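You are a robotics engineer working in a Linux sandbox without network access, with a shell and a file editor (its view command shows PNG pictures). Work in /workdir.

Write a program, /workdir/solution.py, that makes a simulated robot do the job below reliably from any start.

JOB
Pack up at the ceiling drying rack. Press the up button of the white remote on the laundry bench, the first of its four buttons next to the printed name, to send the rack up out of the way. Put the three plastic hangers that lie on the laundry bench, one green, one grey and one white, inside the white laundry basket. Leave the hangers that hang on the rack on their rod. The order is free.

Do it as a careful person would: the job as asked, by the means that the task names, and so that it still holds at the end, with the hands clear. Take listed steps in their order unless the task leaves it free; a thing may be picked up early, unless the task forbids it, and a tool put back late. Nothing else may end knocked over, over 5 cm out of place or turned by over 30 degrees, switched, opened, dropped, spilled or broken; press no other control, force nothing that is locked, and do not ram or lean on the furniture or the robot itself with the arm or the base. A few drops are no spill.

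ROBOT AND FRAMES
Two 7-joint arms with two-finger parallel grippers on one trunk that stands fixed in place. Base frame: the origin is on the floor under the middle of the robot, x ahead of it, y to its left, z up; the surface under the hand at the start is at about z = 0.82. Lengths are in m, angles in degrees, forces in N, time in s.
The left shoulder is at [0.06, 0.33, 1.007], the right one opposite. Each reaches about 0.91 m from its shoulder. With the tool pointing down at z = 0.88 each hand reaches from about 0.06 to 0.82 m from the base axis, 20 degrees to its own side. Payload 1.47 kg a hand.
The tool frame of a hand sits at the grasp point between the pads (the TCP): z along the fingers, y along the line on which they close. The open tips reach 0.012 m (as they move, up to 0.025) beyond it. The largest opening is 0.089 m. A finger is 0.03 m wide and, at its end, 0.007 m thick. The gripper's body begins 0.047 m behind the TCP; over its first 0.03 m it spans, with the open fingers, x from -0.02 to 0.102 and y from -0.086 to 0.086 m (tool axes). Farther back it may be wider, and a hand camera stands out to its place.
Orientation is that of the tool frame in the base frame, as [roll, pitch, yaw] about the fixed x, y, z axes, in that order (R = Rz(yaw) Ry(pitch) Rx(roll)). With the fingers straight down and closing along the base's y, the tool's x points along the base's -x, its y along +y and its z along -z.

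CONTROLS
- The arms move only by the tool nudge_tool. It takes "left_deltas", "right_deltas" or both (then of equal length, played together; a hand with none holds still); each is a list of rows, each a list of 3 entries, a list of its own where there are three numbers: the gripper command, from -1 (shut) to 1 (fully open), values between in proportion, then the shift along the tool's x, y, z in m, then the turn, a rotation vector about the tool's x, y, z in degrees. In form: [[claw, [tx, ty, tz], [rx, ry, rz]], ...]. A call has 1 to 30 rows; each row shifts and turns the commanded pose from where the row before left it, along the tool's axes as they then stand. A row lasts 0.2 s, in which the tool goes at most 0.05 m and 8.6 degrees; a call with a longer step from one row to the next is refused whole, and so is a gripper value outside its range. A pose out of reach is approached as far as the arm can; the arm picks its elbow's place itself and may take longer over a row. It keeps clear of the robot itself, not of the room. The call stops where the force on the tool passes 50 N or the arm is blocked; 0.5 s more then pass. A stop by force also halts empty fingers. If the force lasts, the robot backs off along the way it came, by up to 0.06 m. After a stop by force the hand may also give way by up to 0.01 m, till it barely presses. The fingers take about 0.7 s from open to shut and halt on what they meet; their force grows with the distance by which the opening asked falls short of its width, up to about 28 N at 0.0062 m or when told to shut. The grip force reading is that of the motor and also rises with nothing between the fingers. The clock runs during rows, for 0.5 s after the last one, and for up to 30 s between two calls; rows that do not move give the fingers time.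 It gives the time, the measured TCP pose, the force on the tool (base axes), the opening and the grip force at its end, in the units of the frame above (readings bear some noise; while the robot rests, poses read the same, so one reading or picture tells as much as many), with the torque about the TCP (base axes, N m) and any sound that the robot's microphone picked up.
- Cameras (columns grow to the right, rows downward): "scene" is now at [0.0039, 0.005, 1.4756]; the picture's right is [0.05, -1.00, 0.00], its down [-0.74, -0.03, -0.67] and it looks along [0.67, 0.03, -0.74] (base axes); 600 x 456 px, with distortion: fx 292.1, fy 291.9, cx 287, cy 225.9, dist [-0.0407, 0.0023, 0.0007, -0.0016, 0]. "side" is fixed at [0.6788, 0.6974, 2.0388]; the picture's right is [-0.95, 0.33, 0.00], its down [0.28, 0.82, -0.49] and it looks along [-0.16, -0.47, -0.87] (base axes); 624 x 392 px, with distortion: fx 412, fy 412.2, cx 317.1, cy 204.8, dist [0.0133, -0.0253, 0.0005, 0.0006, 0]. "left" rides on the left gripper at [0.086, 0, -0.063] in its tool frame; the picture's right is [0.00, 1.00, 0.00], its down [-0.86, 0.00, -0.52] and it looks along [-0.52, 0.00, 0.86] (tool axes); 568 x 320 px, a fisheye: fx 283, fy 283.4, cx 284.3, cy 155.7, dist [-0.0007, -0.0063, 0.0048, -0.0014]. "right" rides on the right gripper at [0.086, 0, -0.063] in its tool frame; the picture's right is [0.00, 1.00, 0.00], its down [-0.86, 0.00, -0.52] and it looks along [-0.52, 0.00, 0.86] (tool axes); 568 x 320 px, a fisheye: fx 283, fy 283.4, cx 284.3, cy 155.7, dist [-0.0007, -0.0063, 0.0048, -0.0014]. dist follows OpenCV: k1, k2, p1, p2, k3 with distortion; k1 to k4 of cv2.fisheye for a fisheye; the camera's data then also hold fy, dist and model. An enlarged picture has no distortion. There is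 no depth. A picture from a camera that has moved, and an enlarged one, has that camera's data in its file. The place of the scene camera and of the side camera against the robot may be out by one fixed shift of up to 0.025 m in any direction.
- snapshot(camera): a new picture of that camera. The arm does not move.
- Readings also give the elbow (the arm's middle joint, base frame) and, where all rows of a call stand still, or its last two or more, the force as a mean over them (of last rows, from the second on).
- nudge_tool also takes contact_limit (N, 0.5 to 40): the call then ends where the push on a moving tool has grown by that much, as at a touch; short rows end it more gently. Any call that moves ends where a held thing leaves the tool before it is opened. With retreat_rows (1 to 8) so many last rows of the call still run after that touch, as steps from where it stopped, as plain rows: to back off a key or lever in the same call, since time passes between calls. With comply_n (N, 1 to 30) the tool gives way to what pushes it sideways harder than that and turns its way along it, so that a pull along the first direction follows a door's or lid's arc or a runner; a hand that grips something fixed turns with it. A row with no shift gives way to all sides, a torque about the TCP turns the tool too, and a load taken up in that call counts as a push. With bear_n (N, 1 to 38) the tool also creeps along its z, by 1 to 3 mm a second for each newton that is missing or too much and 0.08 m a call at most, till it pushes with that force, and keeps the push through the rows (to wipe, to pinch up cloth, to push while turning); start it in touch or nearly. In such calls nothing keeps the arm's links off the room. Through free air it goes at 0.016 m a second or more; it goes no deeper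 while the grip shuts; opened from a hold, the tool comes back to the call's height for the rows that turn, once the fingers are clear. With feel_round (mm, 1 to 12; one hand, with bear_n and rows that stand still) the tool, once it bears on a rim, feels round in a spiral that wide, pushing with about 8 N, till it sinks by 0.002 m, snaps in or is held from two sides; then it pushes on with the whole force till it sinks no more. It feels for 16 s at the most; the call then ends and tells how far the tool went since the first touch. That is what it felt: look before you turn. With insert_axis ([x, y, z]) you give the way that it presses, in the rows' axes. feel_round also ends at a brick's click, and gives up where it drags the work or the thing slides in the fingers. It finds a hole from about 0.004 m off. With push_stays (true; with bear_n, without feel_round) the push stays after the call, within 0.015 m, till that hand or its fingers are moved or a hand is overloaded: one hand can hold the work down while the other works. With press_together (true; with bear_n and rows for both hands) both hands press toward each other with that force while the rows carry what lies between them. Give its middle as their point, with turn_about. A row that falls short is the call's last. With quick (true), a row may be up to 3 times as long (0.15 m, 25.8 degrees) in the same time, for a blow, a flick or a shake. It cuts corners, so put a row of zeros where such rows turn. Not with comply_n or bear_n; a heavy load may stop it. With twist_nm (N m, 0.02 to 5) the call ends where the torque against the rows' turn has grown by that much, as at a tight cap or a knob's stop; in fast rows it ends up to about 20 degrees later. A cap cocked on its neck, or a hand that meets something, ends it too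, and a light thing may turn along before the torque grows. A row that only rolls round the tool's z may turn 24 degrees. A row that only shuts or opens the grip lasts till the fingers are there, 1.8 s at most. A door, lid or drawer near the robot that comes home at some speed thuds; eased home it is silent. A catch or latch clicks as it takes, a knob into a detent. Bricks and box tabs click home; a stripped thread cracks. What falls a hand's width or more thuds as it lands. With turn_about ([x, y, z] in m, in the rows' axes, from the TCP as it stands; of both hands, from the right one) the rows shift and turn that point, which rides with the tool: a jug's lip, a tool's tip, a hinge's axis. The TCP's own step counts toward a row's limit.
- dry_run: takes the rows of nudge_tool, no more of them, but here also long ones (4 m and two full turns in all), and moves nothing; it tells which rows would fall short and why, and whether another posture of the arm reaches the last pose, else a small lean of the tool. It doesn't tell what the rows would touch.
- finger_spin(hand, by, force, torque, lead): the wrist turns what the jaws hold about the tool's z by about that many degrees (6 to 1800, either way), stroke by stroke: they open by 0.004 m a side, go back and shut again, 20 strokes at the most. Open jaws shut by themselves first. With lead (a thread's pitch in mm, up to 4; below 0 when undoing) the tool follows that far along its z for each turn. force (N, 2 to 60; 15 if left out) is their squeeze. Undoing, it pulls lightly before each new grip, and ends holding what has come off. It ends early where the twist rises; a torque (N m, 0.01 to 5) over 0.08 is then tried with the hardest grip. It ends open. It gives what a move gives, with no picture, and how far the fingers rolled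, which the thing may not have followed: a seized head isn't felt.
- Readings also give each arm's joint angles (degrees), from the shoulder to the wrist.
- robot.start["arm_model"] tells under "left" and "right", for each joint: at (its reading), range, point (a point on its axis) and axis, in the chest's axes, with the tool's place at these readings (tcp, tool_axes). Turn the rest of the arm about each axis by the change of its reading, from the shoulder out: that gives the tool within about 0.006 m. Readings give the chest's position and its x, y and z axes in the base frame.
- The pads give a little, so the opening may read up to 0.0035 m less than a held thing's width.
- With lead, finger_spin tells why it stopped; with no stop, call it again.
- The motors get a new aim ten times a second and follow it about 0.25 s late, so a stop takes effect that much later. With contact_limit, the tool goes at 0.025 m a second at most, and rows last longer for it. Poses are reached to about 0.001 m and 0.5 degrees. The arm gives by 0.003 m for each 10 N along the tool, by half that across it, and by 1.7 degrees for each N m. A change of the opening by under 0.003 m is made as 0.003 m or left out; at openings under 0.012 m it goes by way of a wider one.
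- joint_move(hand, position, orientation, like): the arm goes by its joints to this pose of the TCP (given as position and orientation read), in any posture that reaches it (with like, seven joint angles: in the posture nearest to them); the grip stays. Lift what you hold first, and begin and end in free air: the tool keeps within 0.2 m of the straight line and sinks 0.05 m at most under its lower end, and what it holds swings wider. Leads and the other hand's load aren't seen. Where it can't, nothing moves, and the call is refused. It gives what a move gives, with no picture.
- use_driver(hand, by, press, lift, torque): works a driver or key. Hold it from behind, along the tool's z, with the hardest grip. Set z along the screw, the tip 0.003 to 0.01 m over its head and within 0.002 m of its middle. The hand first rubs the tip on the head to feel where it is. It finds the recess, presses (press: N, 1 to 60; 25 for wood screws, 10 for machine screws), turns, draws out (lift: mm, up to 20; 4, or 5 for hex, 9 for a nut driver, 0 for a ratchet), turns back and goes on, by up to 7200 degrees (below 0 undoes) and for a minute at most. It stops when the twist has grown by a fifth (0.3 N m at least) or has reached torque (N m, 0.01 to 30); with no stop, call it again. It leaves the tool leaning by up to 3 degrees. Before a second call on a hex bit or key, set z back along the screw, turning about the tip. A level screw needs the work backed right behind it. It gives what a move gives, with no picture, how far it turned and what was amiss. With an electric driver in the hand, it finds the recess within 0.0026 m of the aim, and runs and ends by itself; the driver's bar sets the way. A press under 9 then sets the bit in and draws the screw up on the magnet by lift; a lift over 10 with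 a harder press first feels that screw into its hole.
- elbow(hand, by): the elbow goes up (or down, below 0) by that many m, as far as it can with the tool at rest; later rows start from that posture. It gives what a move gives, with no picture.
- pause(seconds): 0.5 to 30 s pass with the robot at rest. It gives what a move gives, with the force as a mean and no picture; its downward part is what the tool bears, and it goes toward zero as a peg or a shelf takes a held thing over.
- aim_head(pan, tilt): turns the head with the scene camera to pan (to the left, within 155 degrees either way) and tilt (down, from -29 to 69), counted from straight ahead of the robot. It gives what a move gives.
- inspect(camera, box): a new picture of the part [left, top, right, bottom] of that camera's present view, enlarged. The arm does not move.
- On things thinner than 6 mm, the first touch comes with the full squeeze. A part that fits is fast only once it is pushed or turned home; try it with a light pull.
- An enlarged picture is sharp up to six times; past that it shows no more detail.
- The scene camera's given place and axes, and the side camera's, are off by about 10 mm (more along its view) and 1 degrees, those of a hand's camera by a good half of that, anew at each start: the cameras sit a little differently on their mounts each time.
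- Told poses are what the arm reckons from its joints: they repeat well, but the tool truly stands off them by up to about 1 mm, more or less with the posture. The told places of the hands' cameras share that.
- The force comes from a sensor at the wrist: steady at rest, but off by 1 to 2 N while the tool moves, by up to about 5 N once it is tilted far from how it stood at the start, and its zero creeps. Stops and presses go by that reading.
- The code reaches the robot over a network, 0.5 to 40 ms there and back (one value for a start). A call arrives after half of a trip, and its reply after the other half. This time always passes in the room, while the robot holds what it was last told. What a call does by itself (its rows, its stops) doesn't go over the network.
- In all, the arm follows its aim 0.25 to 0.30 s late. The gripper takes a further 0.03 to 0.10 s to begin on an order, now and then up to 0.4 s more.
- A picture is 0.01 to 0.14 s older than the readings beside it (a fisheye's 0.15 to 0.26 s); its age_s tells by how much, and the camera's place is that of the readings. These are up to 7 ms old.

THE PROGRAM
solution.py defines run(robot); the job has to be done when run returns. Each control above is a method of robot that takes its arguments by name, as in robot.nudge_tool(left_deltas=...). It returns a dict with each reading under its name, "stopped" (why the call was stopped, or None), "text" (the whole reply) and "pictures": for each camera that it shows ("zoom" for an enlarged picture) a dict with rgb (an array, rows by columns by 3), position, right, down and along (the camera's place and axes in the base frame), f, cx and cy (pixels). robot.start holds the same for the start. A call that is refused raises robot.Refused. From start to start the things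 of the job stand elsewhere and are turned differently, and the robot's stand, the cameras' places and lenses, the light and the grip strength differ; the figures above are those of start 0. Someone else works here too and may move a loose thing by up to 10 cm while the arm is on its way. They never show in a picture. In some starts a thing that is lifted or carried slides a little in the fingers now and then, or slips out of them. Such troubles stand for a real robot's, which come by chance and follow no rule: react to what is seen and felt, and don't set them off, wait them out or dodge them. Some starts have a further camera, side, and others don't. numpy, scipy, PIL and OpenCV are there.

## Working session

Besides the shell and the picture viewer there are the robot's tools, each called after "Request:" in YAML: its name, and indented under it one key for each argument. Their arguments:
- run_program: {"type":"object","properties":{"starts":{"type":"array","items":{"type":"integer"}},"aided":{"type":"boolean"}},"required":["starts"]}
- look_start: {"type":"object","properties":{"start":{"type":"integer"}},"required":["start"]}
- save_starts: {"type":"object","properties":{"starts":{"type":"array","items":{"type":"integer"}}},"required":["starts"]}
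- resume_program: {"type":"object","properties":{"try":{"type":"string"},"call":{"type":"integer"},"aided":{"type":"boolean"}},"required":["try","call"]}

Start 0 reads:
time: 0.0
left_position: [0.3046, 0.1003, 1.2816]
left_orientation: [-180.0, 0.1, -179.9]
left_contact_force: [0.0, 0.0, 0.0]
left_wrist_torque: [0.0, 0.0, 0.0]
left_finger_gap: 0.0888
left_gripper_force: 0.0
left_joint angles: [37.9, -12.5, 4.1, 75.6, 0.9, 116.8, -137.7]
left_elbow: [0.0482, 0.3339, 1.3039]
right_position: [0.2823, -0.1513, 1.2811]
right_orientation: [-180.0, 0.1, -179.9]
right_contact_force: [0.0, 0.0, 0.0]
right_wrist_torque: [0.0, 0.0, 0.0]
right_finger_gap: 0.0888
right_gripper_force: 0.0
right_joint angles: [51.5, -21.6, -7.6, 83.4, -3.2, 118.0, -137.2]
right_elbow: [0.0281, -0.3811, 1.299]
chest position: [0.0001, 0.0001, 1.0069]
chest axes: [[1.0, -0.0002, 0.0], [0.0002, 1.0, 0.0], [0.0, 0.0, 1.0]]
head pan, tilt: [2.7, 47.7]
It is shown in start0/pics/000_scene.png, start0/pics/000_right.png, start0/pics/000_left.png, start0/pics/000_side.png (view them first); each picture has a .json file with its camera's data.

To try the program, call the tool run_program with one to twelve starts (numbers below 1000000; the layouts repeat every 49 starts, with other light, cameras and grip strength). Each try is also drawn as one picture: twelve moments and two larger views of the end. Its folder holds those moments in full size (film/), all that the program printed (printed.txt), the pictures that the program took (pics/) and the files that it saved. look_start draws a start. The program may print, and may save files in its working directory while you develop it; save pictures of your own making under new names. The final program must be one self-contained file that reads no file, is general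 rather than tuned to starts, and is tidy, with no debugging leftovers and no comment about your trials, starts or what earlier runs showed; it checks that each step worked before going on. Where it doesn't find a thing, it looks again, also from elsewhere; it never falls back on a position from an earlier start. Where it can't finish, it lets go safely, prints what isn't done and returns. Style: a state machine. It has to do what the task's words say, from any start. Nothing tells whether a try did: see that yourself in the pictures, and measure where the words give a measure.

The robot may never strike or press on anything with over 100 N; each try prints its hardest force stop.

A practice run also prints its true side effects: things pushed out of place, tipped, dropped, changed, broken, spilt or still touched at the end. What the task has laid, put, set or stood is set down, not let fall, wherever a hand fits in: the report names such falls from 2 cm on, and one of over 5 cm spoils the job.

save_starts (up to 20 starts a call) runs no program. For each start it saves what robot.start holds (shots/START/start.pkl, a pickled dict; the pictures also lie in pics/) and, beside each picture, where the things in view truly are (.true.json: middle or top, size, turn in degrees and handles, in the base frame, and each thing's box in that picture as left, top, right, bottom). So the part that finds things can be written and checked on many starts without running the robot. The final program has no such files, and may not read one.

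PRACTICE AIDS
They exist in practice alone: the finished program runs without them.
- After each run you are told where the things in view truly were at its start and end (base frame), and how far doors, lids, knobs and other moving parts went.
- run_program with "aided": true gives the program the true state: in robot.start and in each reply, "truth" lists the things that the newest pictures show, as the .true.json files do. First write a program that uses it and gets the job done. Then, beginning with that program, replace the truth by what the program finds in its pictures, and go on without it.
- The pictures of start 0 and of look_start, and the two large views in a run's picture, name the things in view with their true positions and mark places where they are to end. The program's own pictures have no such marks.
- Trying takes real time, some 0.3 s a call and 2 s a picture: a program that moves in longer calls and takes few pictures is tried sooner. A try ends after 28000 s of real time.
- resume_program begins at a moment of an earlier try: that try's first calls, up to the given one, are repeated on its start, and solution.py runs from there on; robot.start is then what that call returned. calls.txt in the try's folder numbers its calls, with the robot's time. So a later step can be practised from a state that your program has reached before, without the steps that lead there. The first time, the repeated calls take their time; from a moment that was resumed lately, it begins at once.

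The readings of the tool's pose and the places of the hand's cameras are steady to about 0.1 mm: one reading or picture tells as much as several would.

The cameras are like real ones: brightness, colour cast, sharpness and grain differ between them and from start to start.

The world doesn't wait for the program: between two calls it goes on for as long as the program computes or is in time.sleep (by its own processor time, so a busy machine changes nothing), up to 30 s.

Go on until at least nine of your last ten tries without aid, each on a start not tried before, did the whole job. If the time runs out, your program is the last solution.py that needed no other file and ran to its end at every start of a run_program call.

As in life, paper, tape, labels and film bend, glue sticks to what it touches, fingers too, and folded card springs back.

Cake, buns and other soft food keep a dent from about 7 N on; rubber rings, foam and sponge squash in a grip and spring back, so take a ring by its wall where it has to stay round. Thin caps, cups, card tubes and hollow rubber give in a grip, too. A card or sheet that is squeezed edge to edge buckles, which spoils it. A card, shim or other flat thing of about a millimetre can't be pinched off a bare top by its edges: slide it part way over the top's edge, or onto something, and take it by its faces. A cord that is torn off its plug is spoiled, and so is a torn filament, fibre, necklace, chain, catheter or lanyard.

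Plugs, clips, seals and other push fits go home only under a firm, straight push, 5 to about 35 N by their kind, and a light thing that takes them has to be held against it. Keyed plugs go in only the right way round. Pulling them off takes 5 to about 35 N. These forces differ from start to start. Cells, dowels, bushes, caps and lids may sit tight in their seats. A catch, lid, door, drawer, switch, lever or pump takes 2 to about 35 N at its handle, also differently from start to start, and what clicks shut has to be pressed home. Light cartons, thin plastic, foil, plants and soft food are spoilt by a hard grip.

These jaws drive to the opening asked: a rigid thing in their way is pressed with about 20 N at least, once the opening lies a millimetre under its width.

```bash
cd /workdir; ls -laR . | head -60; nproc; free -g; python3 -c "import cv2, scipy, numpy; print(cv2.__version__, scipy.__version__, numpy.__version__)"; pip list 2>/dev/null | head -50
```

```text
.:
total 16
drwxr-xr-x  4 agent agent 4096 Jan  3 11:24 .
drwxr-xr-x 22 root  root  4096 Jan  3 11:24 ..
drwxr-xr-x  2 agent agent 4096 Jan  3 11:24 pics
drwxr-xr-x  3 agent agent 4096 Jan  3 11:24 start0

./pics:
total 8
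drwxr-xr-x 2 agent agent 4096 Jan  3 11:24 .
drwxr-xr-x 4 agent agent 4096 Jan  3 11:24 ..

./start0:
total 12
drwxr-xr-x 3 agent agent 4096 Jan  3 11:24 .
drwxr-xr-x 4 agent agent 4096 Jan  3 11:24 ..
drwxr-xr-x 2 agent agent 4096 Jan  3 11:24 pics

./start0/pics:
total 1336
drwxr-xr-x 2 agent agent   4096 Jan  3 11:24 .
drwxr-xr-x 3 agent agent   4096 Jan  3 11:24 ..
-rw-r--r-- 1 agent agent    275 Jan  1  1970 000_left.json
-rw-r--r-- 1 agent agent 244038 Jan  1  1970 000_left.png
-rw-r--r-- 1 agent agent    275 Jan  1  1970 000_right.json
-rw-r--r-- 1 agent agent 274467 Jan  1  1970 000_right.png
-rw-r--r-- 1 agent agent    275 Jan  1  1970 000_scene.json
-rw-r--r-- 1 agent agent 392383 Jan  1  1970 000_scene.png
-rw-r--r-- 1 agent agent    274 Jan  1  1970 000_side.json
-rw-r--r-- 1 agent agent 424038 Jan  1  1970 000_side.png
2
               total        used        free      shared  buff/cache   available
Mem:               3           0           3           0           0           3
Swap:              0           0           0
4.12.0 1.16.1 2.3.5
```

View /workdir/start0/pics/000_scene.png

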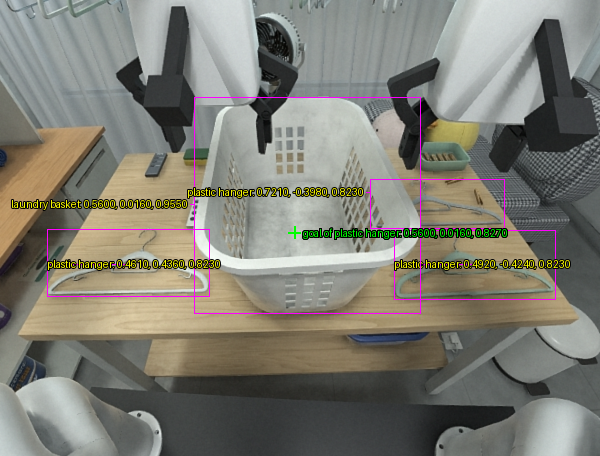

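View /workdir/start0/pics/000_side.png

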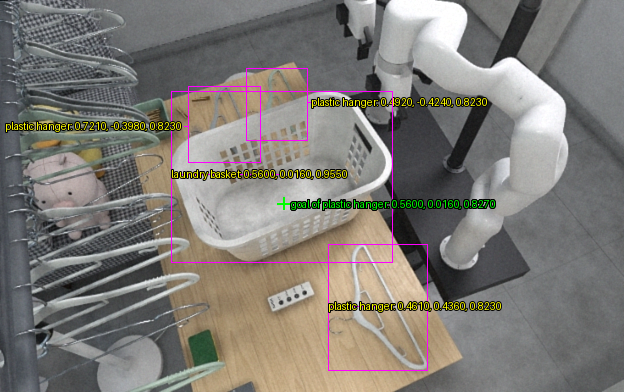

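View /workdir/start0/pics/000_left.png

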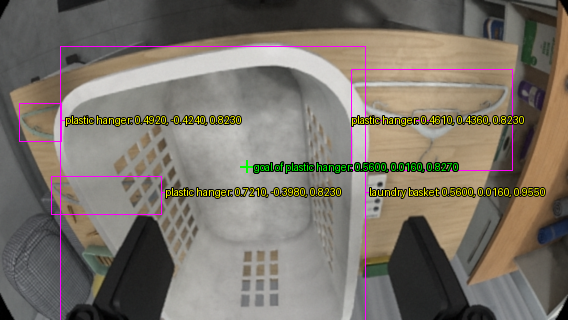

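View /workdir/start0/pics/000_right.png

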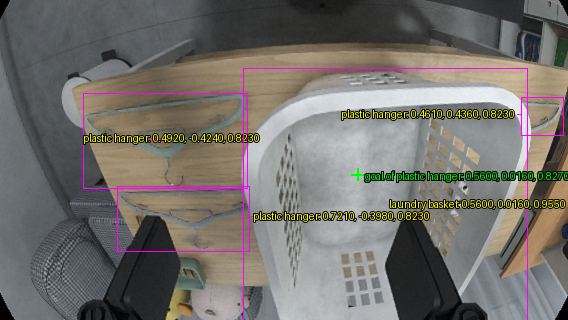

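Request:
save_starts:
  starts: [0,1,2,3,4,5,6,7,8,9,10,11,12,13,14,15,16,17,18,19]

```text
shots/0: start.pkl, pics/000_scene.true.json, pics/000_right.true.json, pics/000_left.true.json, pics/000_side.true.json
shots/1: start.pkl, pics/000_scene.true.json, pics/000_right.true.json, pics/000_left.true.json, pics/000_side.true.json
shots/2: start.pkl, pics/000_scene.true.json, pics/000_right.true.json, pics/000_left.true.json, pics/000_side.true.json
shots/3: start.pkl, pics/000_scene.true.json, pics/000_right.true.json, pics/000_left.true.json, pics/000_side.true.json
shots/4: start.pkl, pics/000_scene.true.json, pics/000_right.true.json, pics/000_left.true.json, pics/000_side.true.json
shots/5: start.pkl, pics/000_scene.true.json, pics/000_right.true.json, pics/000_left.true.json, pics/000_side.true.json
shots/6: start.pkl, pics/000_scene.true.json, pics/000_right.true.json, pics/000_left.true.json, pics/000_side.true.json
shots/7: start.pkl, pics/000_scene.true.json, pics/000_right.true.json, pics/000_left.true.json, pics/000_side.true.json
shots/8: start.pkl, pics/000_scene.true.json, pics/000_right.true.json, pics/000_left.true.json, pics/000_side.true.json
shots/9: start.pkl, pics/000_scene.true.json, pics/000_right.true.json, pics/000_left.true.json, pics/000_side.true.json
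shots/10: start.pkl, pics/000_scene.true.json, pics/000_right.true.json, pics/000_left.true.json, pics/000_side.true.json
shots/11: start.pkl, pics/000_scene.true.json, pics/000_right.true.json, pics/000_left.true.json, pics/000_side.true.json
shots/12: start.pkl, pics/000_scene.true.json, pics/000_right.true.json, pics/000_left.true.json, pics/000_side.true.json
shots/13: start.pkl, pics/000_scene.true.json, pics/000_right.true.json, pics/000_left.true.json, pics/000_side.true.json
shots/14: start.pkl, pics/000_scene.true.json, pics/000_right.true.json, pics/000_left.true.json, pics/000_side.true.json
shots/15: start.pkl, pics/000_scene.true.json, pics/000_right.true.json, pics/000_left.true.json, pics/000_side.true.json
shots/16: start.pkl, pics/000_scene.true.json, pics/000_right.true.json, pics/000_left.true.json, pics/000_side.true.json
shots/17: start.pkl, pics/000_scene.true.json, pics/000_right.true.json, pics/000_left.true.json, pics/000_side.true.json
shots/18: start.pkl, pics/000_scene.true.json, pics/000_right.true.json, pics/000_left.true.json, pics/000_side.true.json
shots/19: start.pkl, pics/000_scene.true.json, pics/000_right.true.json, pics/000_left.true.json, pics/000_side.true.json
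```

```bash
cd /workdir; cat start0/pics/*.json; echo; ls -R shots | head -40; python3 -m pip list 2>/dev/null | head -50; python3 --version
```

```text
{"position": [0.2177, 0.1002, 1.3443], "right": [-0.0013, 1.0, -0.0012], "down": [0.8544, 0.0017, 0.5197], "along": [0.5197, -0.0003, -0.8544], "f": 283.0, "cx": 284.3, "cy": 155.7, "fy": 283.4, "dist": [-0.0007, -0.0063, 0.0048, -0.0014], "model": "fisheye", "age_s": 0.171}{"position": [0.1962, -0.1521, 1.3445], "right": [-0.0013, 1.0, -0.001], "down": [0.8548, 0.0015, 0.5189], "along": [0.5189, -0.0002, -0.8548], "f": 283.0, "cx": 284.3, "cy": 155.7, "fy": 283.4, "dist": [-0.0007, -0.0063, 0.0048, -0.0014], "model": "fisheye", "age_s": 0.209}{"position": [0.0039, 0.005, 1.4756], "right": [0.0464, -0.9989, 0.0], "down": [-0.7388, -0.0343, -0.673], "along": [0.6723, 0.0312, -0.7396], "f": 292.1, "cx": 287.0, "cy": 225.9, "fy": 291.9, "dist": [-0.0407, 0.0023, 0.0007, -0.0016, 0], "model": "radial", "age_s": 0.024}{"position": [0.6788, 0.6974, 2.0388], "right": [-0.9453, 0.3262, 0.0], "down": [0.2837, 0.8221, -0.4936], "along": [-0.161, -0.4666, -0.8697], "f": 412.0, "cx": 317.1, "cy": 204.8, "fy": 412.2, "dist": [0.0133, -0.0253, 0.0005, 0.0006, 0], "model": "radial", "age_s": 0.05}
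shots:
0
1
10
11
12
13
14
15
16
17
18
19
2
3
4
5
6
7
8
9

shots/0:
pics
start.pkl

shots/0/pics:
000_left.json
000_left.png
000_left.true.json
000_right.json
000_right.png
000_right.true.json
000_scene.json
000_scene.png
000_scene.true.json
000_side.json
000_side.png
000_side.true.json

Python 3.13.15
```

Request:
save_starts:
  starts: [20,21,22,23,24,25,26,27,28,29,30,31,32,33,34,35,36,37,38,39]

```text
shots/20: start.pkl, pics/000_scene.true.json, pics/000_right.true.json, pics/000_left.true.json, pics/000_side.true.json
start 21: the simulator could not run this start; take another
shots/22: start.pkl, pics/000_scene.true.json, pics/000_right.true.json, pics/000_left.true.json, pics/000_side.true.json
shots/23: start.pkl, pics/000_scene.true.json, pics/000_right.true.json, pics/000_left.true.json, pics/000_side.true.json
shots/24: start.pkl, pics/000_scene.true.json, pics/000_right.true.json, pics/000_left.true.json, pics/000_side.true.json
shots/25: start.pkl, pics/000_scene.true.json, pics/000_right.true.json, pics/000_left.true.json, pics/000_side.true.json
shots/26: start.pkl, pics/000_scene.true.json, pics/000_right.true.json, pics/000_left.true.json, pics/000_side.true.json
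start 27: the simulator could not run this start; take another
shots/28: start.pkl, pics/000_scene.true.json, pics/000_right.true.json, pics/000_left.true.json, pics/000_side.true.json
shots/29: start.pkl, pics/000_scene.true.json, pics/000_right.true.json, pics/000_left.true.json, pics/000_side.true.json
shots/30: start.pkl, pics/000_scene.true.json, pics/000_right.true.json, pics/000_left.true.json, pics/000_side.true.json
shots/31: start.pkl, pics/000_scene.true.json, pics/000_right.true.json, pics/000_left.true.json, pics/000_side.true.json
start 32: the simulator could not run this start; take another
start 33: the simulator could not run this start; take another
shots/34: start.pkl, pics/000_scene.true.json, pics/000_right.true.json, pics/000_left.true.json, pics/000_side.true.json
shots/35: start.pkl, pics/000_scene.true.json, pics/000_right.true.json, pics/000_left.true.json, pics/000_side.true.json
shots/36: start.pkl, pics/000_scene.true.json, pics/000_right.true.json, pics/000_left.true.json, pics/000_side.true.json
shots/37: start.pkl, pics/000_scene.true.json, pics/000_right.true.json, pics/000_left.true.json, pics/000_side.true.json
shots/38: start.pkl, pics/000_scene.true.json, pics/000_right.true.json, pics/000_left.true.json, pics/000_side.true.json
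shots/39: start.pkl, pics/000_scene.true.json, pics/000_right.true.json, pics/000_left.true.json, pics/000_side.true.json
```

Request:
save_starts:
  starts: [40,41,42,43,44,45,46,47,48]

```text
shots/40: start.pkl, pics/000_scene.true.json, pics/000_right.true.json, pics/000_left.true.json, pics/000_side.true.json
shots/41: start.pkl, pics/000_scene.true.json, pics/000_right.true.json, pics/000_left.true.json, pics/000_side.true.json
shots/42: start.pkl, pics/000_scene.true.json, pics/000_right.true.json, pics/000_left.true.json, pics/000_side.true.json
shots/43: start.pkl, pics/000_scene.true.json, pics/000_right.true.json, pics/000_left.true.json, pics/000_side.true.json
shots/44: start.pkl, pics/000_scene.true.json, pics/000_right.true.json, pics/000_left.true.json, pics/000_side.true.json
shots/45: start.pkl, pics/000_scene.true.json, pics/000_right.true.json, pics/000_left.true.json, pics/000_side.true.json
shots/46: start.pkl, pics/000_scene.true.json, pics/000_right.true.json, pics/000_left.true.json, pics/000_side.true.json
shots/47: start.pkl, pics/000_scene.true.json, pics/000_right.true.json, pics/000_left.true.json, pics/000_side.true.json
shots/48: start.pkl, pics/000_scene.true.json, pics/000_right.true.json, pics/000_left.true.json, pics/000_side.true.json
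```

```bash
cd /workdir; cat shots/0/pics/000_scene.true.json; echo; cat shots/0/pics/000_side.true.json; python3 - <<'E'
import pickle
s=pickle.load(open('shots/0/start.pkl','rb'))
for k,v in s.items():
    if k=='pictures':
        for c,p in v.items(): print(c,{a:(b if a!='rgb' else b.shape) for a,b in p.items()})
    else: print(k,':',v)
E
```

```text
{"time_s": 0.0, "things": [{"name": "plastic hanger", "centre": [0.492, -0.424, 0.823], "size": [0.409, 0.006, 0.215], "yaw": -86.0, "tilt": 90, "foot_top_z": [0.82, 0.826], "box": [394, 230, 555, 299]}, {"name": "laundry basket", "centre": [0.56, 0.016, 0.955], "size": [0.58, 0.39, 0.27], "yaw": -174.0, "tilt": 0, "foot_top_z": [0.82, 1.09], "handles": [[0.838, 0.047, 1.075], [0.281, -0.016, 1.075]], "box": [194, 97, 420, 313]}, {"name": "plastic hanger", "centre": [0.721, -0.398, 0.823], "size": [0.409, 0.006, 0.215], "yaw": -86.0, "tilt": 90, "foot_top_z": [0.82, 0.826], "box": [370, 179, 504, 228]}, {"name": "plastic hanger", "centre": [0.461, 0.436, 0.823], "size": [0.409, 0.006, 0.215], "yaw": -86.0, "tilt": 90, "foot_top_z": [0.82, 0.826], "box": [47, 229, 209, 296]}]}
{"time_s": 0.0, "things": [{"name": "plastic hanger", "centre": [0.492, -0.424, 0.823], "size": [0.409, 0.006, 0.215], "yaw": -86.0, "tilt": 90, "foot_top_z": [0.82, 0.826], "box": [246, 68, 307, 140]}, {"name": "laundry basket", "centre": [0.56, 0.016, 0.955], "size": [0.58, 0.39, 0.27], "yaw": -174.0, "tilt": 0, "foot_top_z": [0.82, 1.09], "handles": [[0.838, 0.047, 1.075], [0.281, -0.016, 1.075]], "box": [171, 91, 392, 262]}, {"name": "plastic hanger", "centre": [0.721, -0.398, 0.823], "size": [0.409, 0.006, 0.215], "yaw": -86.0, "tilt": 90, "foot_top_z": [0.82, 0.826], "box": [188, 86, 260, 162]}, {"name": "plastic hanger", "centre": [0.461,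 0.436, 0.823], "size": [0.409, 0.006, 0.215], "yaw": -86.0, "tilt": 90, "foot_top_z": [0.82, 0.826], "box": [328, 244, 427, 370]}]}stopped : None
text : time: 0.0
left_position: [0.3046, 0.1003, 1.2816]
left_orientation: [-180.0, 0.1, -179.9]
left_contact_force: [0.0, 0.0, 0.0]
left_wrist_torque: [0.0, 0.0, 0.0]
left_finger_gap: 0.0888
left_gripper_force: 0.0
left_joint angles: [37.9, -12.5, 4.1, 75.6, 0.9, 116.8, -137.7]
left_elbow: [0.0482, 0.3339, 1.3039]
right_position: [0.2823, -0.1513, 1.2811]
right_orientation: [-180.0, 0.1, -179.9]
right_contact_force: [0.0, 0.0, 0.0]
right_wrist_torque: [0.0, 0.0, 0.0]
right_finger_gap: 0.0888
right_gripper_force: 0.0
right_joint angles: [51.5, -21.6, -7.6, 83.4, -3.2, 118.0, -137.2]
right_elbow: [0.0281, -0.3811, 1.299]
chest position: [0.0001, 0.0001, 1.0069]
chest axes: [[1.0, -0.0002, 0.0], [0.0002, 1.0, 0.0], [0.0, 0.0, 1.0]]
head pan, tilt: [2.7, 47.7]
time : 0.0
left_position : [0.3046, 0.1003, 1.2816]
left_orientation : [-180.0, 0.1, -179.9]
left_contact_force : [0.0, 0.0, 0.0]
left_wrist_torque : [0.0, 0.0, 0.0]
left_finger_gap : 0.0888
left_gripper_force : 0.0
left_joint angles : [37.9, -12.5, 4.1, 75.6, 0.9, 116.8, -137.7]
left_elbow : [0.0482, 0.3339, 1.3039]
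right_position : [0.2823, -0.1513, 1.2811]
right_orientation : [-180.0, 0.1, -179.9]
right_contact_force : [0.0, 0.0, 0.0]
right_wrist_torque : [0.0, 0.0, 0.0]
right_finger_gap : 0.0888
right_gripper_force : 0.0
right_joint angles : [51.5, -21.6, -7.6, 83.4, -3.2, 118.0, -137.2]
right_elbow : [0.0281, -0.3811, 1.299]
chest position : [0.0001, 0.0001, 1.0069]
chest axes : [[1.0, -0.0002, 0.0], [0.0002, 1.0, 0.0], [0.0, 0.0, 1.0]]
head pan, tilt : [2.7, 47.7]
scene {'position': array([0.0039, 0.005 , 1.4756]), 'right': array([ 0.0464, -0.9989,  0.    ]), 'down': array([-0.7388, -0.0343, -0.673 ]), 'along': array([ 0.6723,  0.0312, -0.7396]), 'f': 292.1, 'cx': 287.0, 'cy': 225.9, 'fy': 291.9, 'dist': array([-0.0407,  0.0023,  0.0007, -0.0016,  0.    ]), 'model': 'radial', 'age_s': 0.024, 'rgb': (456, 600, 3)}
right {'position': array([ 0.1962, -0.1521,  1.3445]), 'right': array([-0.0013,  1.    , -0.001 ]), 'down': array([0.8548, 0.0015, 0.5189]), 'along': array([ 5.189e-01, -2.000e-04, -8.548e-01]), 'f': 283.0, 'cx': 284.3, 'cy': 155.7, 'fy': 283.4, 'dist': array([-0.0007, -0.0063,  0.0048, -0.0014]), 'model': 'fisheye', 'age_s': 0.209, 'rgb': (320, 568, 3)}
left {'position': array([0.2177, 0.1002, 1.3443]), 'right': array([-0.0013,  1.    , -0.0012]), 'down': array([0.8544, 0.0017, 0.5197]), 'along': array([ 5.197e-01, -3.000e-04, -8.544e-01]), 'f': 283.0, 'cx': 284.3, 'cy': 155.7, 'fy': 283.4, 'dist': array([-0.0007, -0.0063,  0.0048, -0.0014]), 'model': 'fisheye', 'age_s': 0.171, 'rgb': (320, 568, 3)}
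side {'position': array([0.6788, 0.6974, 2.0388]), 'right': array([-0.9453,  0.3262,  0.    ]), 'down': array([ 0.2837,  0.8221, -0.4936]), 'along': array([-0.161 , -0.4666, -0.8697]), 'f': 412.0, 'cx': 317.1, 'cy': 204.8, 'fy': 412.2, 'dist': array([ 0.0133, -0.0253,  0.0005,  0.0006,  0.    ]), 'model': 'radial', 'age_s': 0.05, 'rgb': (392, 624, 3)}
arm_model : {'left': {'at': [37.86, -12.46, 4.08, 75.56, 0.88, 116.75, -137.68], 'range': [[-175.0, 175.0], [-116.0, 118.0], [-175.0, 175.0], [-3.0, 181.0], [-175.0, 175.0], [-95.0, 178.0], [-175.0, 175.0]], 'point': [[0.06, 0.33, 0.0], [0.06, 0.33, 0.0], [0.0101, 0.3688, 0.2861], [0.0482, 0.3345, 0.2974], [0.2474, 0.1514, 0.5213], [0.2474, 0.1514, 0.5213], [0.3039, 0.1003, 0.4244]], 'axis': [[0.0, 0.0, -1.0], [0.6138, 0.7895, 0.0], [0.1703, -0.1324, -0.9765], [0.6671, 0.7448, 0.0154], [-0.6598, 0.6003, -0.4519], [0.6723, 0.7403, 0.0017], [-0.0026, 0.0001, 1.0]], 'slides': [False, False, False, False, False, False, False], 'tcp': [0.3043, 0.1003, 0.2747], 'tool_axes': [[-1.0, -0.0013, -0.0026], [-0.0013, 1.0, -0.0001], [0.0026, -0.0001, -1.0]]}, 'right': {'at': [51.48, -21.6, -7.63, 83.36, -3.25, 117.96, -137.23], 'range': [[-175.0, 175.0], [-116.0, 118.0], [-175.0, 175.0], [-3.0, 181.0], [-175.0, 175.0], [-95.0, 178.0], [-175.0, 175.0]], 'point': [[0.06, -0.33, 0.0], [0.06, -0.33, 0.0], [-0.0072, -0.4144, 0.2724], [0.0284, -0.3809, 0.2916], [0.2262, -0.203, 0.5208], [0.2262, -0.203, 0.5208], [0.2821, -0.1513, 0.4239]], 'axis': [[0.0, 0.0, 1.0], [-0.7824, 0.6228, 0.0], [-0.2292, -0.288, 0.9298], [-0.6986, 0.7139, 0.0489], [0.6468, 0.6007, 0.4699], [-0.6801, 0.7331, -0.0012], [0.0017, 0.0, -1.0]], 'slides': [False, False, False, False, False, False, False], 'tcp': [0.2823, -0.1513, 0.2741], 'tool_axes': [[-1.0, -0.0014, -0.0017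], [-0.0014, 1.0, 0.0], [0.0017, 0.0, -1.0]]}}
```

```bash
cd /workdir; python3 - <<'E'
import pickle,json,glob,os
import numpy as np
for n in sorted(int(x) for x in os.listdir('shots')):
    if not os.path.exists(f'shots/{n}/start.pkl'): continue
    s=pickle.load(open(f'shots/{n}/start.pkl','rb'))
    th={}
    for f in glob.glob(f'shots/{n}/pics/*.true.json'):
        for t in json.load(open(f))['things']:
            th[(t['name'],tuple(t['centre']))]=t
    print(n, list(s['pictures'].keys()), s['left_position'], s['right_position'], s['head pan, tilt'], s['chest position'], s['pictures']['scene']['rgb'].shape)
    for k,t in sorted(th.items()):
        print('    ',t['name'],t['centre'],t['size'],t['yaw'],t['tilt'],t['foot_top_z'])
E
```

```text
0 ['scene', 'right', 'left', 'side'] [0.3046, 0.1003, 1.2816] [0.2823, -0.1513, 1.2811] [2.7, 47.7] [0.0001, 0.0001, 1.0069] (456, 600, 3)
     laundry basket [0.56, 0.016, 0.955] [0.58, 0.39, 0.27] -174.0 0 [0.82, 1.09]
     plastic hanger [0.461, 0.436, 0.823] [0.409, 0.006, 0.215] -86.0 90 [0.82, 0.826]
     plastic hanger [0.492, -0.424, 0.823] [0.409, 0.006, 0.215] -86.0 90 [0.82, 0.826]
     plastic hanger [0.721, -0.398, 0.823] [0.409, 0.006, 0.215] -86.0 90 [0.82, 0.826]
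1 ['scene', 'right', 'left', 'side'] [0.2953, 0.1242, 1.2809] [0.3012, -0.1088, 1.2809] [-6.6, 42.2] [0.0001, 0.0, 1.007] (456, 600, 3)
     laundry basket [0.619, 0.029, 0.955] [0.58, 0.39, 0.27] 179.0 0 [0.82, 1.09]
     plastic hanger [0.503, -0.397, 0.823] [0.409, 0.006, 0.215] -92.0 90 [0.82, 0.826]
     plastic hanger [0.557, 0.462, 0.823] [0.409, 0.006, 0.215] -92.0 90 [0.82, 0.826]
     plastic hanger [0.733, -0.393, 0.823] [0.409, 0.006, 0.215] -92.0 90 [0.82, 0.826]Traceback (most recent call last):
  File "<stdin>", line 12, in <module>
KeyError: 'size'
```

```bash
cd /workdir; python3 - <<'E'
import pickle,json,glob,os
import numpy as np
for n in sorted(int(x) for x in os.listdir('shots')):
    if not os.path.exists(f'shots/{n}/start.pkl'): continue
    s=pickle.load(open(f'shots/{n}/start.pkl','rb'))
    th={}
    for f in glob.glob(f'shots/{n}/pics/*.true.json'):
        for t in json.load(open(f))['things']:
            th[(t['name'],tuple(t.get('centre',[])))]=t
    print(n, len(s['pictures']), np.round(s['left_position'],2), np.round(s['right_position'],2), s['head pan, tilt'], s['chest position'][2], end=' ')
    for k,t in sorted(th.items()):
        if 'size' in t:
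            print('|',t['name'][-6:],t['centre'],t['yaw'], '' if t['size'] in ([0.58, 0.39, 0.27],[0.409, 0.006, 0.215]) else t['size'],end='')
        else: print('\n   ',t,end='')
    print()
E
```

```text
0 4 [0.3  0.1  1.28] [ 0.28 -0.15  1.28] [2.7, 47.7] 1.0069 | basket [0.56, 0.016, 0.955] -174.0 | hanger [0.461, 0.436, 0.823] -86.0 | hanger [0.492, -0.424, 0.823] -86.0 | hanger [0.721, -0.398, 0.823] -86.0 
1 4 [0.3  0.12 1.28] [ 0.3  -0.11  1.28] [-6.6, 42.2] 1.007 | basket [0.619, 0.029, 0.955] 179.0 | hanger [0.503, -0.397, 0.823] -92.0 | hanger [0.557, 0.462, 0.823] -92.0 | hanger [0.733, -0.393, 0.823] -92.0 
    {'name': 'rack up button', 'centre': [0.76, 0.334, 0.836], 'handles': [[0.76, 0.334, 0.837]], 'moves': 'slides', 'axis': [0.0, 0.0, -1.0], 'now': -0.0, 'shut_open': [0.0, 0.002]}
2 4 [0.3  0.1  1.31] [ 0.3  -0.11  1.28] [1.3, 51.0] 1.0072 | basket [0.555, 0.015, 0.955] 176.0 | hanger [0.428, -0.409, 0.823] -93.0 | hanger [0.497, 0.449, 0.823] -93.0 | hanger [0.658, -0.409, 0.823] -93.0 
    {'name': 'rack up button', 'centre': [0.698, 0.318, 0.836], 'handles': [[0.698, 0.318, 0.837]], 'moves': 'slides', 'axis': [0.0, 0.0, -1.0], 'now': -0.0, 'shut_open': [0.0, 0.002]}
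3 4 [0.29 0.13 1.31] [ 0.28 -0.15  1.28] [0.8, 48.2] 1.0069 | basket [0.664, 0.035, 0.955] -2.0 | hanger [0.445, -0.41, 0.823] -89.0 | hanger [0.467, 0.45, 0.823] -89.0 | hanger [0.675, -0.398, 0.823] -89.0 
4 4 [0.29 0.13 1.28] [ 0.29 -0.13  1.28] [2.3, 40.8] 1.0071 | basket [0.673, 0.064, 0.955] 6.0 | hanger [0.478, 0.461, 0.823] -85.0 | hanger [0.519, -0.399, 0.823] -85.0 | hanger [0.748, -0.37, 0.823] -85.0 
5 4 [0.33 0.21 1.28] [ 0.31 -0.07  1.3 ] [4.2, 42.6] 1.0071 | basket [0.647, 0.09, 0.955] 9.0 | hanger [0.448, 0.499, 0.823] -84.0 | hanger [0.505, -0.36, 0.823] -84.0 | hanger [0.733, -0.327, 0.823] -84.0 
    {'name': 'rack up button', 'centre': [0.666, 0.398, 0.836], 'handles': [[0.666, 0.398, 0.837]], 'moves': 'slides', 'axis': [0.0, 0.0, -1.0], 'now': -0.0, 'shut_open': [0.0, 0.002]}
6 4 [0.29 0.14 1.28] [ 0.3  -0.1   1.28] [4.0, 46.5] 1.007 | basket [0.619, 0.045, 0.955] 3.0 | hanger [0.498, 0.461, 0.823] -87.0 | hanger [0.511, -0.4, 0.823] -87.0 | hanger [0.741, -0.378, 0.823] -87.0 
7 4 [0.3  0.1  1.31] [ 0.28 -0.16  1.28] [-2.0, 52.6] 1.007 | basket [0.572, -0.016, 0.955] 176.0 | hanger [0.426, -0.427, 0.823] -95.0 | hanger [0.535, 0.426, 0.823] -95.0 | hanger [0.656, -0.438, 0.823] -95.0 
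    {'name': 'rack up button', 'centre': [0.73, 0.286, 0.836], 'handles': [[0.73, 0.286, 0.837]], 'moves': 'slides', 'axis': [0.0, 0.0, -1.0], 'now': -0.0, 'shut_open': [0.0, 0.002]}
8 4 [0.35 0.26 1.05] [ 0.3  -0.29  0.97] [2.0, 56.5] 1.0071 | remote [0.592, 0.41, 0.827] -84.0 [0.046, 0.135, 0.015]| basket [0.504, 0.036, 1.028] 165.0 | hanger [0.406, 0.521, 0.823] -84.0 | hanger [0.468, -0.337, 0.823] -84.0 | hanger [0.696, -0.303, 0.823] -84.0 
    {'name': 'rack down button', 'centre': [0.575, 0.417, 0.836], 'handles': [[0.575, 0.417, 0.837]], 'moves': 'slides', 'axis': [0.0, 0.0, -1.0], 'now': -0.0, 'shut_open': [0.0, 0.002], 'box': [78, -76, 100, -55]}
    {'name': 'rack light button', 'centre': [0.55, 0.414, 0.836], 'handles': [[0.55, 0.414, 0.837]], 'moves': 'slides', 'axis': [0.0, 0.0, -1.0], 'now': -0.0, 'shut_open': [0.0, 0.002], 'box': [81, -56, 101, -36]}
    {'name': 'rack stop button', 'centre': [0.6, 0.419, 0.836], 'handles': [[0.6, 0.419, 0.837]], 'moves': 'slides', 'axis': [0.0, 0.0, -1.0], 'now': -0.0, 'shut_open': [0.0, 0.002], 'box': [76, -94, 98, -73]}
    {'name': 'rack up button', 'centre': [0.625, 0.422, 0.836], 'handles': [[0.625, 0.422, 0.837]], 'moves': 'slides', 'axis': [0.0, 0.0, -1.0], 'now': -0.0, 'shut_open': [0.0, 0.002], 'box': [74, -112, 98, -90]}
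9 4 [0.27 0.17 1.3 ] [ 0.3  -0.11  1.28] [8.1, 46.5] 1.0071 | basket [0.565, 0.011, 0.955] -157.0 | hanger [0.41, 0.506, 0.823] -84.0 | hanger [0.472, -0.353, 0.823] -84.0 | hanger [0.703, -0.326, 0.823] -84.0 
10 4 [0.3  0.11 1.28] [ 0.3  -0.11  1.28] [-1.7, 53.5] 1.007 | basket [0.495, 0.005, 0.955] -4.0 | hanger [0.401, -0.42, 0.823] -94.0 | hanger [0.493, 0.436, 0.823] -94.0 | hanger [0.632, -0.426, 0.823] -94.0 
    {'name': 'rack up button', 'centre': [0.69, 0.3, 0.836], 'handles': [[0.69, 0.3, 0.837]], 'moves': 'slides', 'axis': [0.0, 0.0, -1.0], 'now': -0.0, 'shut_open': [0.0, 0.002]}
11 4 [0.3  0.11 1.28] [ 0.33 -0.21  1.28] [-6.3, 49.9] 1.0069 | basket [0.569, -0.054, 0.955] 174.0 | hanger [0.399, -0.479, 0.823] -94.0 | hanger [0.493, 0.376, 0.823] -94.0 | hanger [0.629, -0.486, 0.823] -94.0 
12 4 [0.31 0.09 1.28] [ 0.28 -0.16  1.32] [-2.2, 49.1] 1.0069 | basket [0.596, -0.023, 0.955] 2.0 | hanger [0.486, -0.451, 0.823] -90.0 | hanger [0.511, 0.409, 0.823] -90.0 | hanger [0.716, -0.44, 0.823] -90.0 
13 4 [0.3  0.1  1.28] [ 0.29 -0.15  1.28] [-2.1, 52.3] 1.0067 | basket [0.513, 0.0, 0.955] -2.0 | hanger [0.384, -0.416, 0.823] -95.0 | hanger [0.486, 0.438, 0.823] -95.0 | hanger [0.614, -0.426, 0.823] -95.0 
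    {'name': 'rack up button', 'centre': [0.682, 0.299, 0.836], 'handles': [[0.682, 0.299, 0.837]], 'moves': 'slides', 'axis': [0.0, 0.0, -1.0], 'now': -0.0, 'shut_open': [0.0, 0.002]}
14 4 [0.31 0.09 1.28] [ 0.28 -0.15  1.28] [1.4, 44.5] 1.0069 | basket [0.573, 0.011, 0.955] -173.0 | hanger [0.474, 0.431, 0.823] -88.0 | hanger [0.477, -0.43, 0.823] -88.0 | hanger [0.707, -0.411, 0.823] -88.0 
15 4 [0.3  0.12 1.28] [ 0.28 -0.15  1.28] [-2.7, 46.5] 1.0071 | basket [0.524, 0.004, 0.955] -2.0 | hanger [0.448, -0.43, 0.823] -95.0 | hanger [0.552, 0.424, 0.823] -95.0 | hanger [0.678, -0.44, 0.823] -95.0 
16 4 [0.31 0.1  1.28] [ 0.3  -0.12  1.28] [-2.2, 53.0] 1.007 | basket [0.501, -0.022, 0.955] 2.0 | hanger [0.45, -0.453, 0.823] -88.0 | hanger [0.457, 0.407, 0.823] -88.0 | hanger [0.68, -0.437, 0.823] -88.0 
    {'name': 'rack up button', 'centre': [0.667, 0.291, 0.836], 'handles': [[0.667, 0.291, 0.837]], 'moves': 'slides', 'axis': [0.0, 0.0, -1.0], 'now': -0.0, 'shut_open': [0.0, 0.002]}
17 4 [0.3  0.12 1.28] [ 0.3  -0.12  1.28] [-3.8, 47.6] 1.007 | basket [0.527, 0.008, 0.955] -7.0 | hanger [0.428, -0.438, 0.823] -96.0 | hanger [0.545, 0.414, 0.823] -96.0 | hanger [0.658, -0.452, 0.823] -96.0 
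    {'name': 'rack up button', 'centre': [0.738, 0.272, 0.836], 'handles': [[0.738, 0.272, 0.837]], 'moves': 'slides', 'axis': [0.0, 0.0, -1.0], 'now': -0.0, 'shut_open': [0.0, 0.002]}
18 4 [0.3  0.12 1.28] [ 0.28 -0.15  1.31] [0.3, 51.1] 1.0069 | basket [0.632, 0.028, 0.955] 179.0 | hanger [0.475, -0.424, 0.823] -89.0 | hanger [0.49, 0.437, 0.823] -89.0 | hanger [0.705, -0.41, 0.823] -89.0 
19 4 [0.31 0.08 1.28] [ 0.28 -0.15  1.28] [-1.2, 44.8] 1.007 | basket [0.553, -0.023, 0.955] -2.0 | hanger [0.49, -0.439, 0.823] -92.0 | hanger [0.554, 0.419, 0.823] -92.0 | hanger [0.72, -0.438, 0.823] -92.0 
20 4 [0.28 0.15 1.31] [ 0.3  -0.12  1.28] [1.8, 50.1] 1.0069 | basket [0.557, -0.021, 0.958] 28.0 | hanger [0.447, 0.505, 0.823] -85.0 | hanger [0.509, -0.427, 0.823] -92.0 | hanger [0.767, -0.457, 0.823] -90.0 
22 4 [0.3  0.1  1.28] [ 0.28 -0.15  1.28] [-6.4, 34.3] 1.0071 | basket [0.741, -0.074, 0.955] 177.0 | hanger [0.49, -0.494, 0.823] -93.0 | hanger [0.564, 0.363, 0.823] -93.0 | hanger [0.72, -0.496, 0.823] -93.0 
23 4 [0.31 0.09 1.28] [ 0.25 -0.2   1.32] [-4.6, 56.1] 1.0071 | basket [0.368, -0.01, 0.958] 156.0 | hanger [0.401, -0.505, 0.823] -95.0 | hanger [0.514, 0.355, 0.823] -94.0 | hanger [0.631, -0.516, 0.823] -95.0 
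    {'name': 'rack up button', 'centre': [0.705, 0.208, 0.836], 'handles': [[0.705, 0.208, 0.837]], 'moves': 'slides', 'axis': [0.0, 0.0, -1.0], 'now': -0.0, 'shut_open': [0.0, 0.002]}
24 4 [0.3  0.12 1.28] [ 0.29 -0.13  1.28] [-2.5, 43.9] 1.0069 | basket [0.569, -0.029, 0.955] -4.0 | hanger [0.475, -0.453, 0.823] -94.0 | hanger [0.568, 0.402, 0.823] -94.0 | hanger [0.705, -0.46, 0.823] -94.0 
25 4 [0.3  0.1  1.28] [ 0.27 -0.16  1.31] [-1.6, 49.5] 1.007 | basket [0.498, -0.004, 0.955] 1.0 | hanger [0.444, -0.435, 0.823] -89.0 | hanger [0.457, 0.425, 0.823] -89.0 | hanger [0.674, -0.42, 0.823] -89.0 
26 4 [0.3  0.12 1.28] [ 0.33 -0.33  1.28] [4.9, 52.1] 1.0069 | basket [0.558, 0.063, 0.955] 3.0 | hanger [0.503, 0.49, 0.823] -87.0 | hanger [0.518, -0.37, 0.823] -87.0 | hanger [0.748, -0.348, 0.823] -87.0 
    {'name': 'rack up button', 'centre': [0.715, 0.38, 0.836], 'handles': [[0.715, 0.38, 0.837]], 'moves': 'slides', 'axis': [0.0, 0.0, -1.0], 'now': -0.0, 'shut_open': [0.0, 0.002]}
28 4 [0.29 0.13 1.32] [ 0.3  -0.11  1.28] [4.6, 49.5] 1.007 | basket [0.551, 0.035, 0.955] 5.0 | hanger [0.478, 0.46, 0.823] -85.0 | hanger [0.528, -0.399, 0.823] -85.0 | hanger [0.756, -0.368, 0.823] -85.0 
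29 4 [0.3  0.11 1.28] [ 0.29 -0.14  1.28] [1.1, 53.6] 1.0069 | basket [0.518, 0.009, 0.955] 6.0 | hanger [0.44, 0.433, 0.823] -84.0 | hanger [0.502, -0.426, 0.823] -84.0 | hanger [0.729, -0.391, 0.823] -84.0 
    {'name': 'rack up button', 'centre': [0.658, 0.333, 0.836], 'handles': [[0.658, 0.333, 0.837]], 'moves': 'slides', 'axis': [0.0, 0.0, -1.0], 'now': -0.0, 'shut_open': [0.0, 0.002]}
30 4 [0.3  0.1  1.28] [ 0.29 -0.15  1.28] [-1.9, 44.2] 1.0071 | basket [0.575, -0.022, 0.955] -1.0 | hanger [0.504, -0.45, 0.823] -91.0 | hanger [0.552, 0.409, 0.823] -91.0 | hanger [0.734, -0.445, 0.823] -91.0 
    {'name': 'rack up button', 'centre': [0.756, 0.283, 0.836], 'handles': [[0.756, 0.283, 0.837]], 'moves': 'slides', 'axis': [0.0, 0.0, -1.0], 'now': -0.0, 'shut_open': [0.0, 0.002]}
31 4 [0.31 0.09 1.28] [ 0.3  -0.12  1.28] [-0.8, 47.0] 1.0069 | basket [0.503, 0.01, 0.955] -1.0 | hanger [0.436, -0.419, 0.823] -91.0 | hanger [0.474, 0.441, 0.823] -91.0 | hanger [0.666, -0.411, 0.823] -91.0 
    {'name': 'rack up button', 'centre': [0.68, 0.317, 0.836], 'handles': [[0.68, 0.317, 0.837]], 'moves': 'slides', 'axis': [0.0, 0.0, -1.0], 'now': -0.0, 'shut_open': [0.0, 0.002]}
34 4 [0.29 0.13 1.28] [ 0.3  -0.12  1.31] [-1.4, 50.5] 1.0068 | basket [0.534, -0.004, 0.955] 2.0 | hanger [0.486, 0.425, 0.823] -88.0 | hanger [0.487, -0.436, 0.823] -88.0 | hanger [0.716, -0.417, 0.823] -88.0 
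    {'name': 'rack up button', 'centre': [0.697, 0.31, 0.836], 'handles': [[0.697, 0.31, 0.837]], 'moves': 'slides', 'axis': [0.0, 0.0, -1.0], 'now': -0.0, 'shut_open': [0.0, 0.002]}
35 4 [0.29 0.14 1.28] [ 0.3  -0.1   1.28] [3.2, 47.2] 1.0071 | basket [0.571, 0.04, 0.955] 3.0 | hanger [0.513, 0.467, 0.823] -87.0 | hanger [0.533, -0.393, 0.823] -87.0 | hanger [0.762, -0.37, 0.823] -87.0 
36 4 [0.3  0.11 1.28] [ 0.33 -0.33  1.28] [4.7, 45.9] 1.007 | basket [0.478, 0.047, 0.955] 5.0 | hanger [0.415, 0.478, 0.823] -86.0 | hanger [0.449, -0.382, 0.823] -86.0 | hanger [0.678, -0.355, 0.823] -86.0 
37 4 [0.3  0.11 1.32] [ 0.29 -0.14  1.28] [-1.2, 42.4] 1.0068 | basket [0.561, 0.021, 0.955] -2.0 | hanger [0.482, -0.407, 0.823] -92.0 | hanger [0.545, 0.452, 0.823] -92.0 | hanger [0.712, -0.405, 0.823] -92.0 
    {'name': 'rack up button', 'centre': [0.747, 0.322, 0.836], 'handles': [[0.747, 0.322, 0.837]], 'moves': 'slides', 'axis': [0.0, 0.0, -1.0], 'now': -0.0, 'shut_open': [0.0, 0.002]}
38 4 [0.3  0.12 1.28] [ 0.29 -0.14  1.28] [0.2, 48.0] 1.007 | basket [0.577, -0.017, 0.955] 1.0 | hanger [0.525, -0.449, 0.823] -89.0 | hanger [0.533, 0.412, 0.823] -89.0 | hanger [0.755, -0.433, 0.823] -89.0 
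    {'name': 'rack up button', 'centre': [0.743, 0.295, 0.836], 'handles': [[0.743, 0.295, 0.837]], 'moves': 'slides', 'axis': [0.0, 0.0, -1.0], 'now': -0.0, 'shut_open': [0.0, 0.002]}
39 4 [0.29 0.14 1.28] [ 0.33 -0.33  1.28] [6.6, 52.9] 1.007 | basket [0.519, 0.059, 0.955] 5.0 | hanger [0.447, 0.485, 0.823] -85.0 | hanger [0.495, -0.374, 0.823] -85.0 | hanger [0.723, -0.343, 0.823] -85.0 
40 4 [0.29 0.14 1.28] [ 0.3  -0.11  1.28] [-1.1, 46.3] 1.0069 | basket [0.577, 0.019, 0.955] -2.0 | hanger [0.501, -0.409, 0.823] -92.0 | hanger [0.558, 0.45, 0.823] -92.0 | hanger [0.731, -0.406, 0.823] -92.0 
    {'name': 'rack up button', 'centre': [0.761, 0.321, 0.836], 'handles': [[0.761, 0.321, 0.837]], 'moves': 'slides', 'axis': [0.0, 0.0, -1.0], 'now': -0.0, 'shut_open': [0.0, 0.002]}
41 4 [0.3  0.12 1.28] [ 0.29 -0.13  1.28] [-3.0, 45.2] 1.0071 | basket [0.577, -0.018, 0.955] 1.0 | hanger [0.523, -0.449, 0.823] -89.0 | hanger [0.536, 0.412, 0.823] -89.0 | hanger [0.752, -0.434, 0.823] -89.0 
    {'name': 'rack up button', 'centre': [0.745, 0.294, 0.836], 'handles': [[0.745, 0.294, 0.837]], 'moves': 'slides', 'axis': [0.0, 0.0, -1.0], 'now': -0.0, 'shut_open': [0.0, 0.002]}
42 4 [0.31 0.07 1.28] [ 0.29 -0.13  1.28] [-1.5, 54.9] 1.0069 | basket [0.51, -0.031, 0.955] -2.0 | hanger [0.435, -0.459, 0.823] -92.0 | hanger [0.49, 0.4, 0.823] -92.0 | hanger [0.666, -0.455, 0.823] -92.0 
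    {'name': 'rack up button', 'centre': [0.693, 0.272, 0.836], 'handles': [[0.693, 0.272, 0.837]], 'moves': 'slides', 'axis': [0.0, 0.0, -1.0], 'now': -0.0, 'shut_open': [0.0, 0.002]}
43 4 [0.3  0.1  1.28] [ 0.28 -0.16  1.33] [-2.8, 50.3] 1.0069 | basket [0.531, -0.026, 0.955] -5.0 | hanger [0.432, -0.449, 0.823] -95.0 | hanger [0.535, 0.405, 0.823] -95.0 | hanger [0.662, -0.459, 0.823] -95.0 
    {'name': 'rack up button', 'centre': [0.73, 0.266, 0.836], 'handles': [[0.73, 0.266, 0.837]], 'moves': 'slides', 'axis': [0.0, 0.0, -1.0], 'now': -0.0, 'shut_open': [0.0, 0.002]}
44 4 [0.31 0.1  1.28] [ 0.3  -0.1   1.28] [0.0, 49.8] 1.007 | basket [0.53, 0.011, 0.955] 3.0 | hanger [0.475, 0.439, 0.823] -87.0 | hanger [0.488, -0.422, 0.823] -87.0 | hanger [0.718, -0.4, 0.823] -87.0 
    {'name': 'rack up button', 'centre': [0.688, 0.327, 0.836], 'handles': [[0.688, 0.327, 0.837]], 'moves': 'slides', 'axis': [0.0, 0.0, -1.0], 'now': -0.0, 'shut_open': [0.0, 0.002]}
45 4 [0.31 0.09 1.28] [ 0.28 -0.15  1.28] [-2.7, 47.1] 1.0069 | basket [0.533, -0.021, 0.955] -1.0 | hanger [0.466, -0.451, 0.823] -91.0 | hanger [0.504, 0.409, 0.823] -91.0 | hanger [0.697, -0.443, 0.823] -91.0 
    {'name': 'rack up button', 'centre': [0.71, 0.285, 0.836], 'handles': [[0.71, 0.285, 0.837]], 'moves': 'slides', 'axis': [0.0, 0.0, -1.0], 'now': -0.0, 'shut_open': [0.0, 0.002]}
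46 4 [0.31 0.06 1.28] [ 0.34 -0.2   1.28] [-8.6, 52.9] 1.007 | basket [0.56, -0.054, 0.955] -7.0 | hanger [0.435, -0.495, 0.823] -96.0 | hanger [0.558, 0.357, 0.823] -96.0 | hanger [0.665, -0.51, 0.823] -96.0 
    {'name': 'rack up button', 'centre': [0.75, 0.213, 0.836], 'handles': [[0.75, 0.213, 0.837]], 'moves': 'slides', 'axis': [0.0, 0.0, -1.0], 'now': -0.0, 'shut_open': [0.0, 0.002]}
47 4 [0.29 0.13 1.28] [ 0.28 -0.15  1.32] [2.5, 50.6] 1.0069 | basket [0.534, 0.028, 0.955] 6.0 | hanger [0.46, 0.452, 0.823] -84.0 | hanger [0.514, -0.406, 0.823] -84.0 | hanger [0.742, -0.374, 0.823] -84.0 
48 4 [0.3  0.1  1.28] [ 0.29 -0.13  1.28] [-2.9, 44.7] 1.007 | basket [0.547, -0.024, 0.955] -1.0 | hanger [0.476, -0.453, 0.823] -91.0 | hanger [0.522, 0.407, 0.823] -91.0 | hanger [0.706, -0.447, 0.823] -91.0 
    {'name': 'rack up button', 'centre': [0.726, 0.281, 0.836], 'handles': [[0.726, 0.281, 0.837]], 'moves': 'slides', 'axis': [0.0, 0.0, -1.0], 'now': -0.0, 'shut_open': [0.0, 0.002]}
```

```bash
cd /workdir; mkdir -p dev; cat > dev/mosaic.py <<'E'
import sys,cv2,numpy as np
def mosaic(files,out,cols=3,w=600,labels=None):
    ims=[]
    for i,f in enumerate(files):
        im=cv2.imread(f) if isinstance(f,str) else f
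        im=cv2.resize(im,(w,int(im.shape[0]*w/im.shape[1])),interpolation=cv2.INTER_AREA if w<im.shape[1] else cv2.INTER_CUBIC)
        if labels: cv2.putText(im,str(labels[i]),(5,22),0,0.7,(0,0,255),2)
        ims.append(im)
    h=max(i.shape[0] for i in ims)
    ims=[np.pad(i,((0,h-i.shape[0]),(0,0),(0,0))) for i in ims]
    while len(ims)%cols: ims.append(np.zeros_like(ims[0]))
    cv2.imwrite(out,np.vstack([np.hstack(ims[i:i+cols]) for i in range(0,len(ims),cols)]))
E
cd dev; python3 - <<'E'
from mosaic import *
S=[8,9,20,23,22,1]
mosaic([f'../shots/{s}/pics/000_scene.png' for s in S],'m1.png',3,600,S)
mosaic([f'../shots/{s}/pics/000_side.png' for s in S],'m2.png',3,624,S)
E
cat ../shots/8/pics/000_scene.true.json
```

```text
{"time_s": 0.0, "things": [{"name": "rack up button", "centre": [0.625, 0.422, 0.836], "handles": [[0.625, 0.422, 0.837]], "moves": "slides", "axis": [0.0, 0.0, -1.0], "now": -0.0, "shut_open": [0.0, 0.002]}, {"name": "plastic hanger", "centre": [0.468, -0.337, 0.823], "size": [0.409, 0.006, 0.215], "yaw": -84.0, "tilt": 90, "foot_top_z": [0.82, 0.826], "box": [356, 182, 485, 244]}, {"name": "laundry basket", "centre": [0.504, 0.036, 1.028], "size": [0.58, 0.39, 0.27], "yaw": 165.0, "tilt": 24, "foot_top_z": [0.775, 1.281], "handles": [[0.734, -0.069, 1.199], [0.205, 0.073, 1.076]], "box": [149, -9, 396, 264]}, {"name": "plastic hanger", "centre": [0.696, -0.303, 0.823], "size": [0.409, 0.006, 0.215], "yaw": -84.0, "tilt": 90, "foot_top_z": [0.82, 0.826], "box": [328, 137, 436, 182]}, {"name": "plastic hanger", "centre": [0.406, 0.521, 0.823], "size": [0.409, 0.006, 0.215], "yaw": -84.0, "tilt": 90, "foot_top_z": [0.82, 0.826], "box": [32, 189, 179, 255]}, {"name": "rack light button", "centre": [0.55, 0.414, 0.836], "handles": [[0.55, 0.414, 0.837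]], "moves": "slides", "axis": [0.0, 0.0, -1.0], "now": -0.0, "shut_open": [0.0, 0.002]}, {"name": "rack down button", "centre": [0.575, 0.417, 0.836], "handles": [[0.575, 0.417, 0.837]], "moves": "slides", "axis": [0.0, 0.0, -1.0], "now": -0.0, "shut_open": [0.0, 0.002]}, {"name": "drying rack remote", "centre": [0.592, 0.41, 0.827], "size": [0.046, 0.135, 0.015], "yaw": -84.0, "tilt": 0, "foot_top_z": [0.82, 0.835]}, {"name": "rack stop button", "centre": [0.6, 0.419, 0.836], "handles": [[0.6, 0.419, 0.837]], "moves": "slides", "axis": [0.0, 0.0, -1.0], "now": -0.0, "shut_open": [0.0, 0.002]}]}
```

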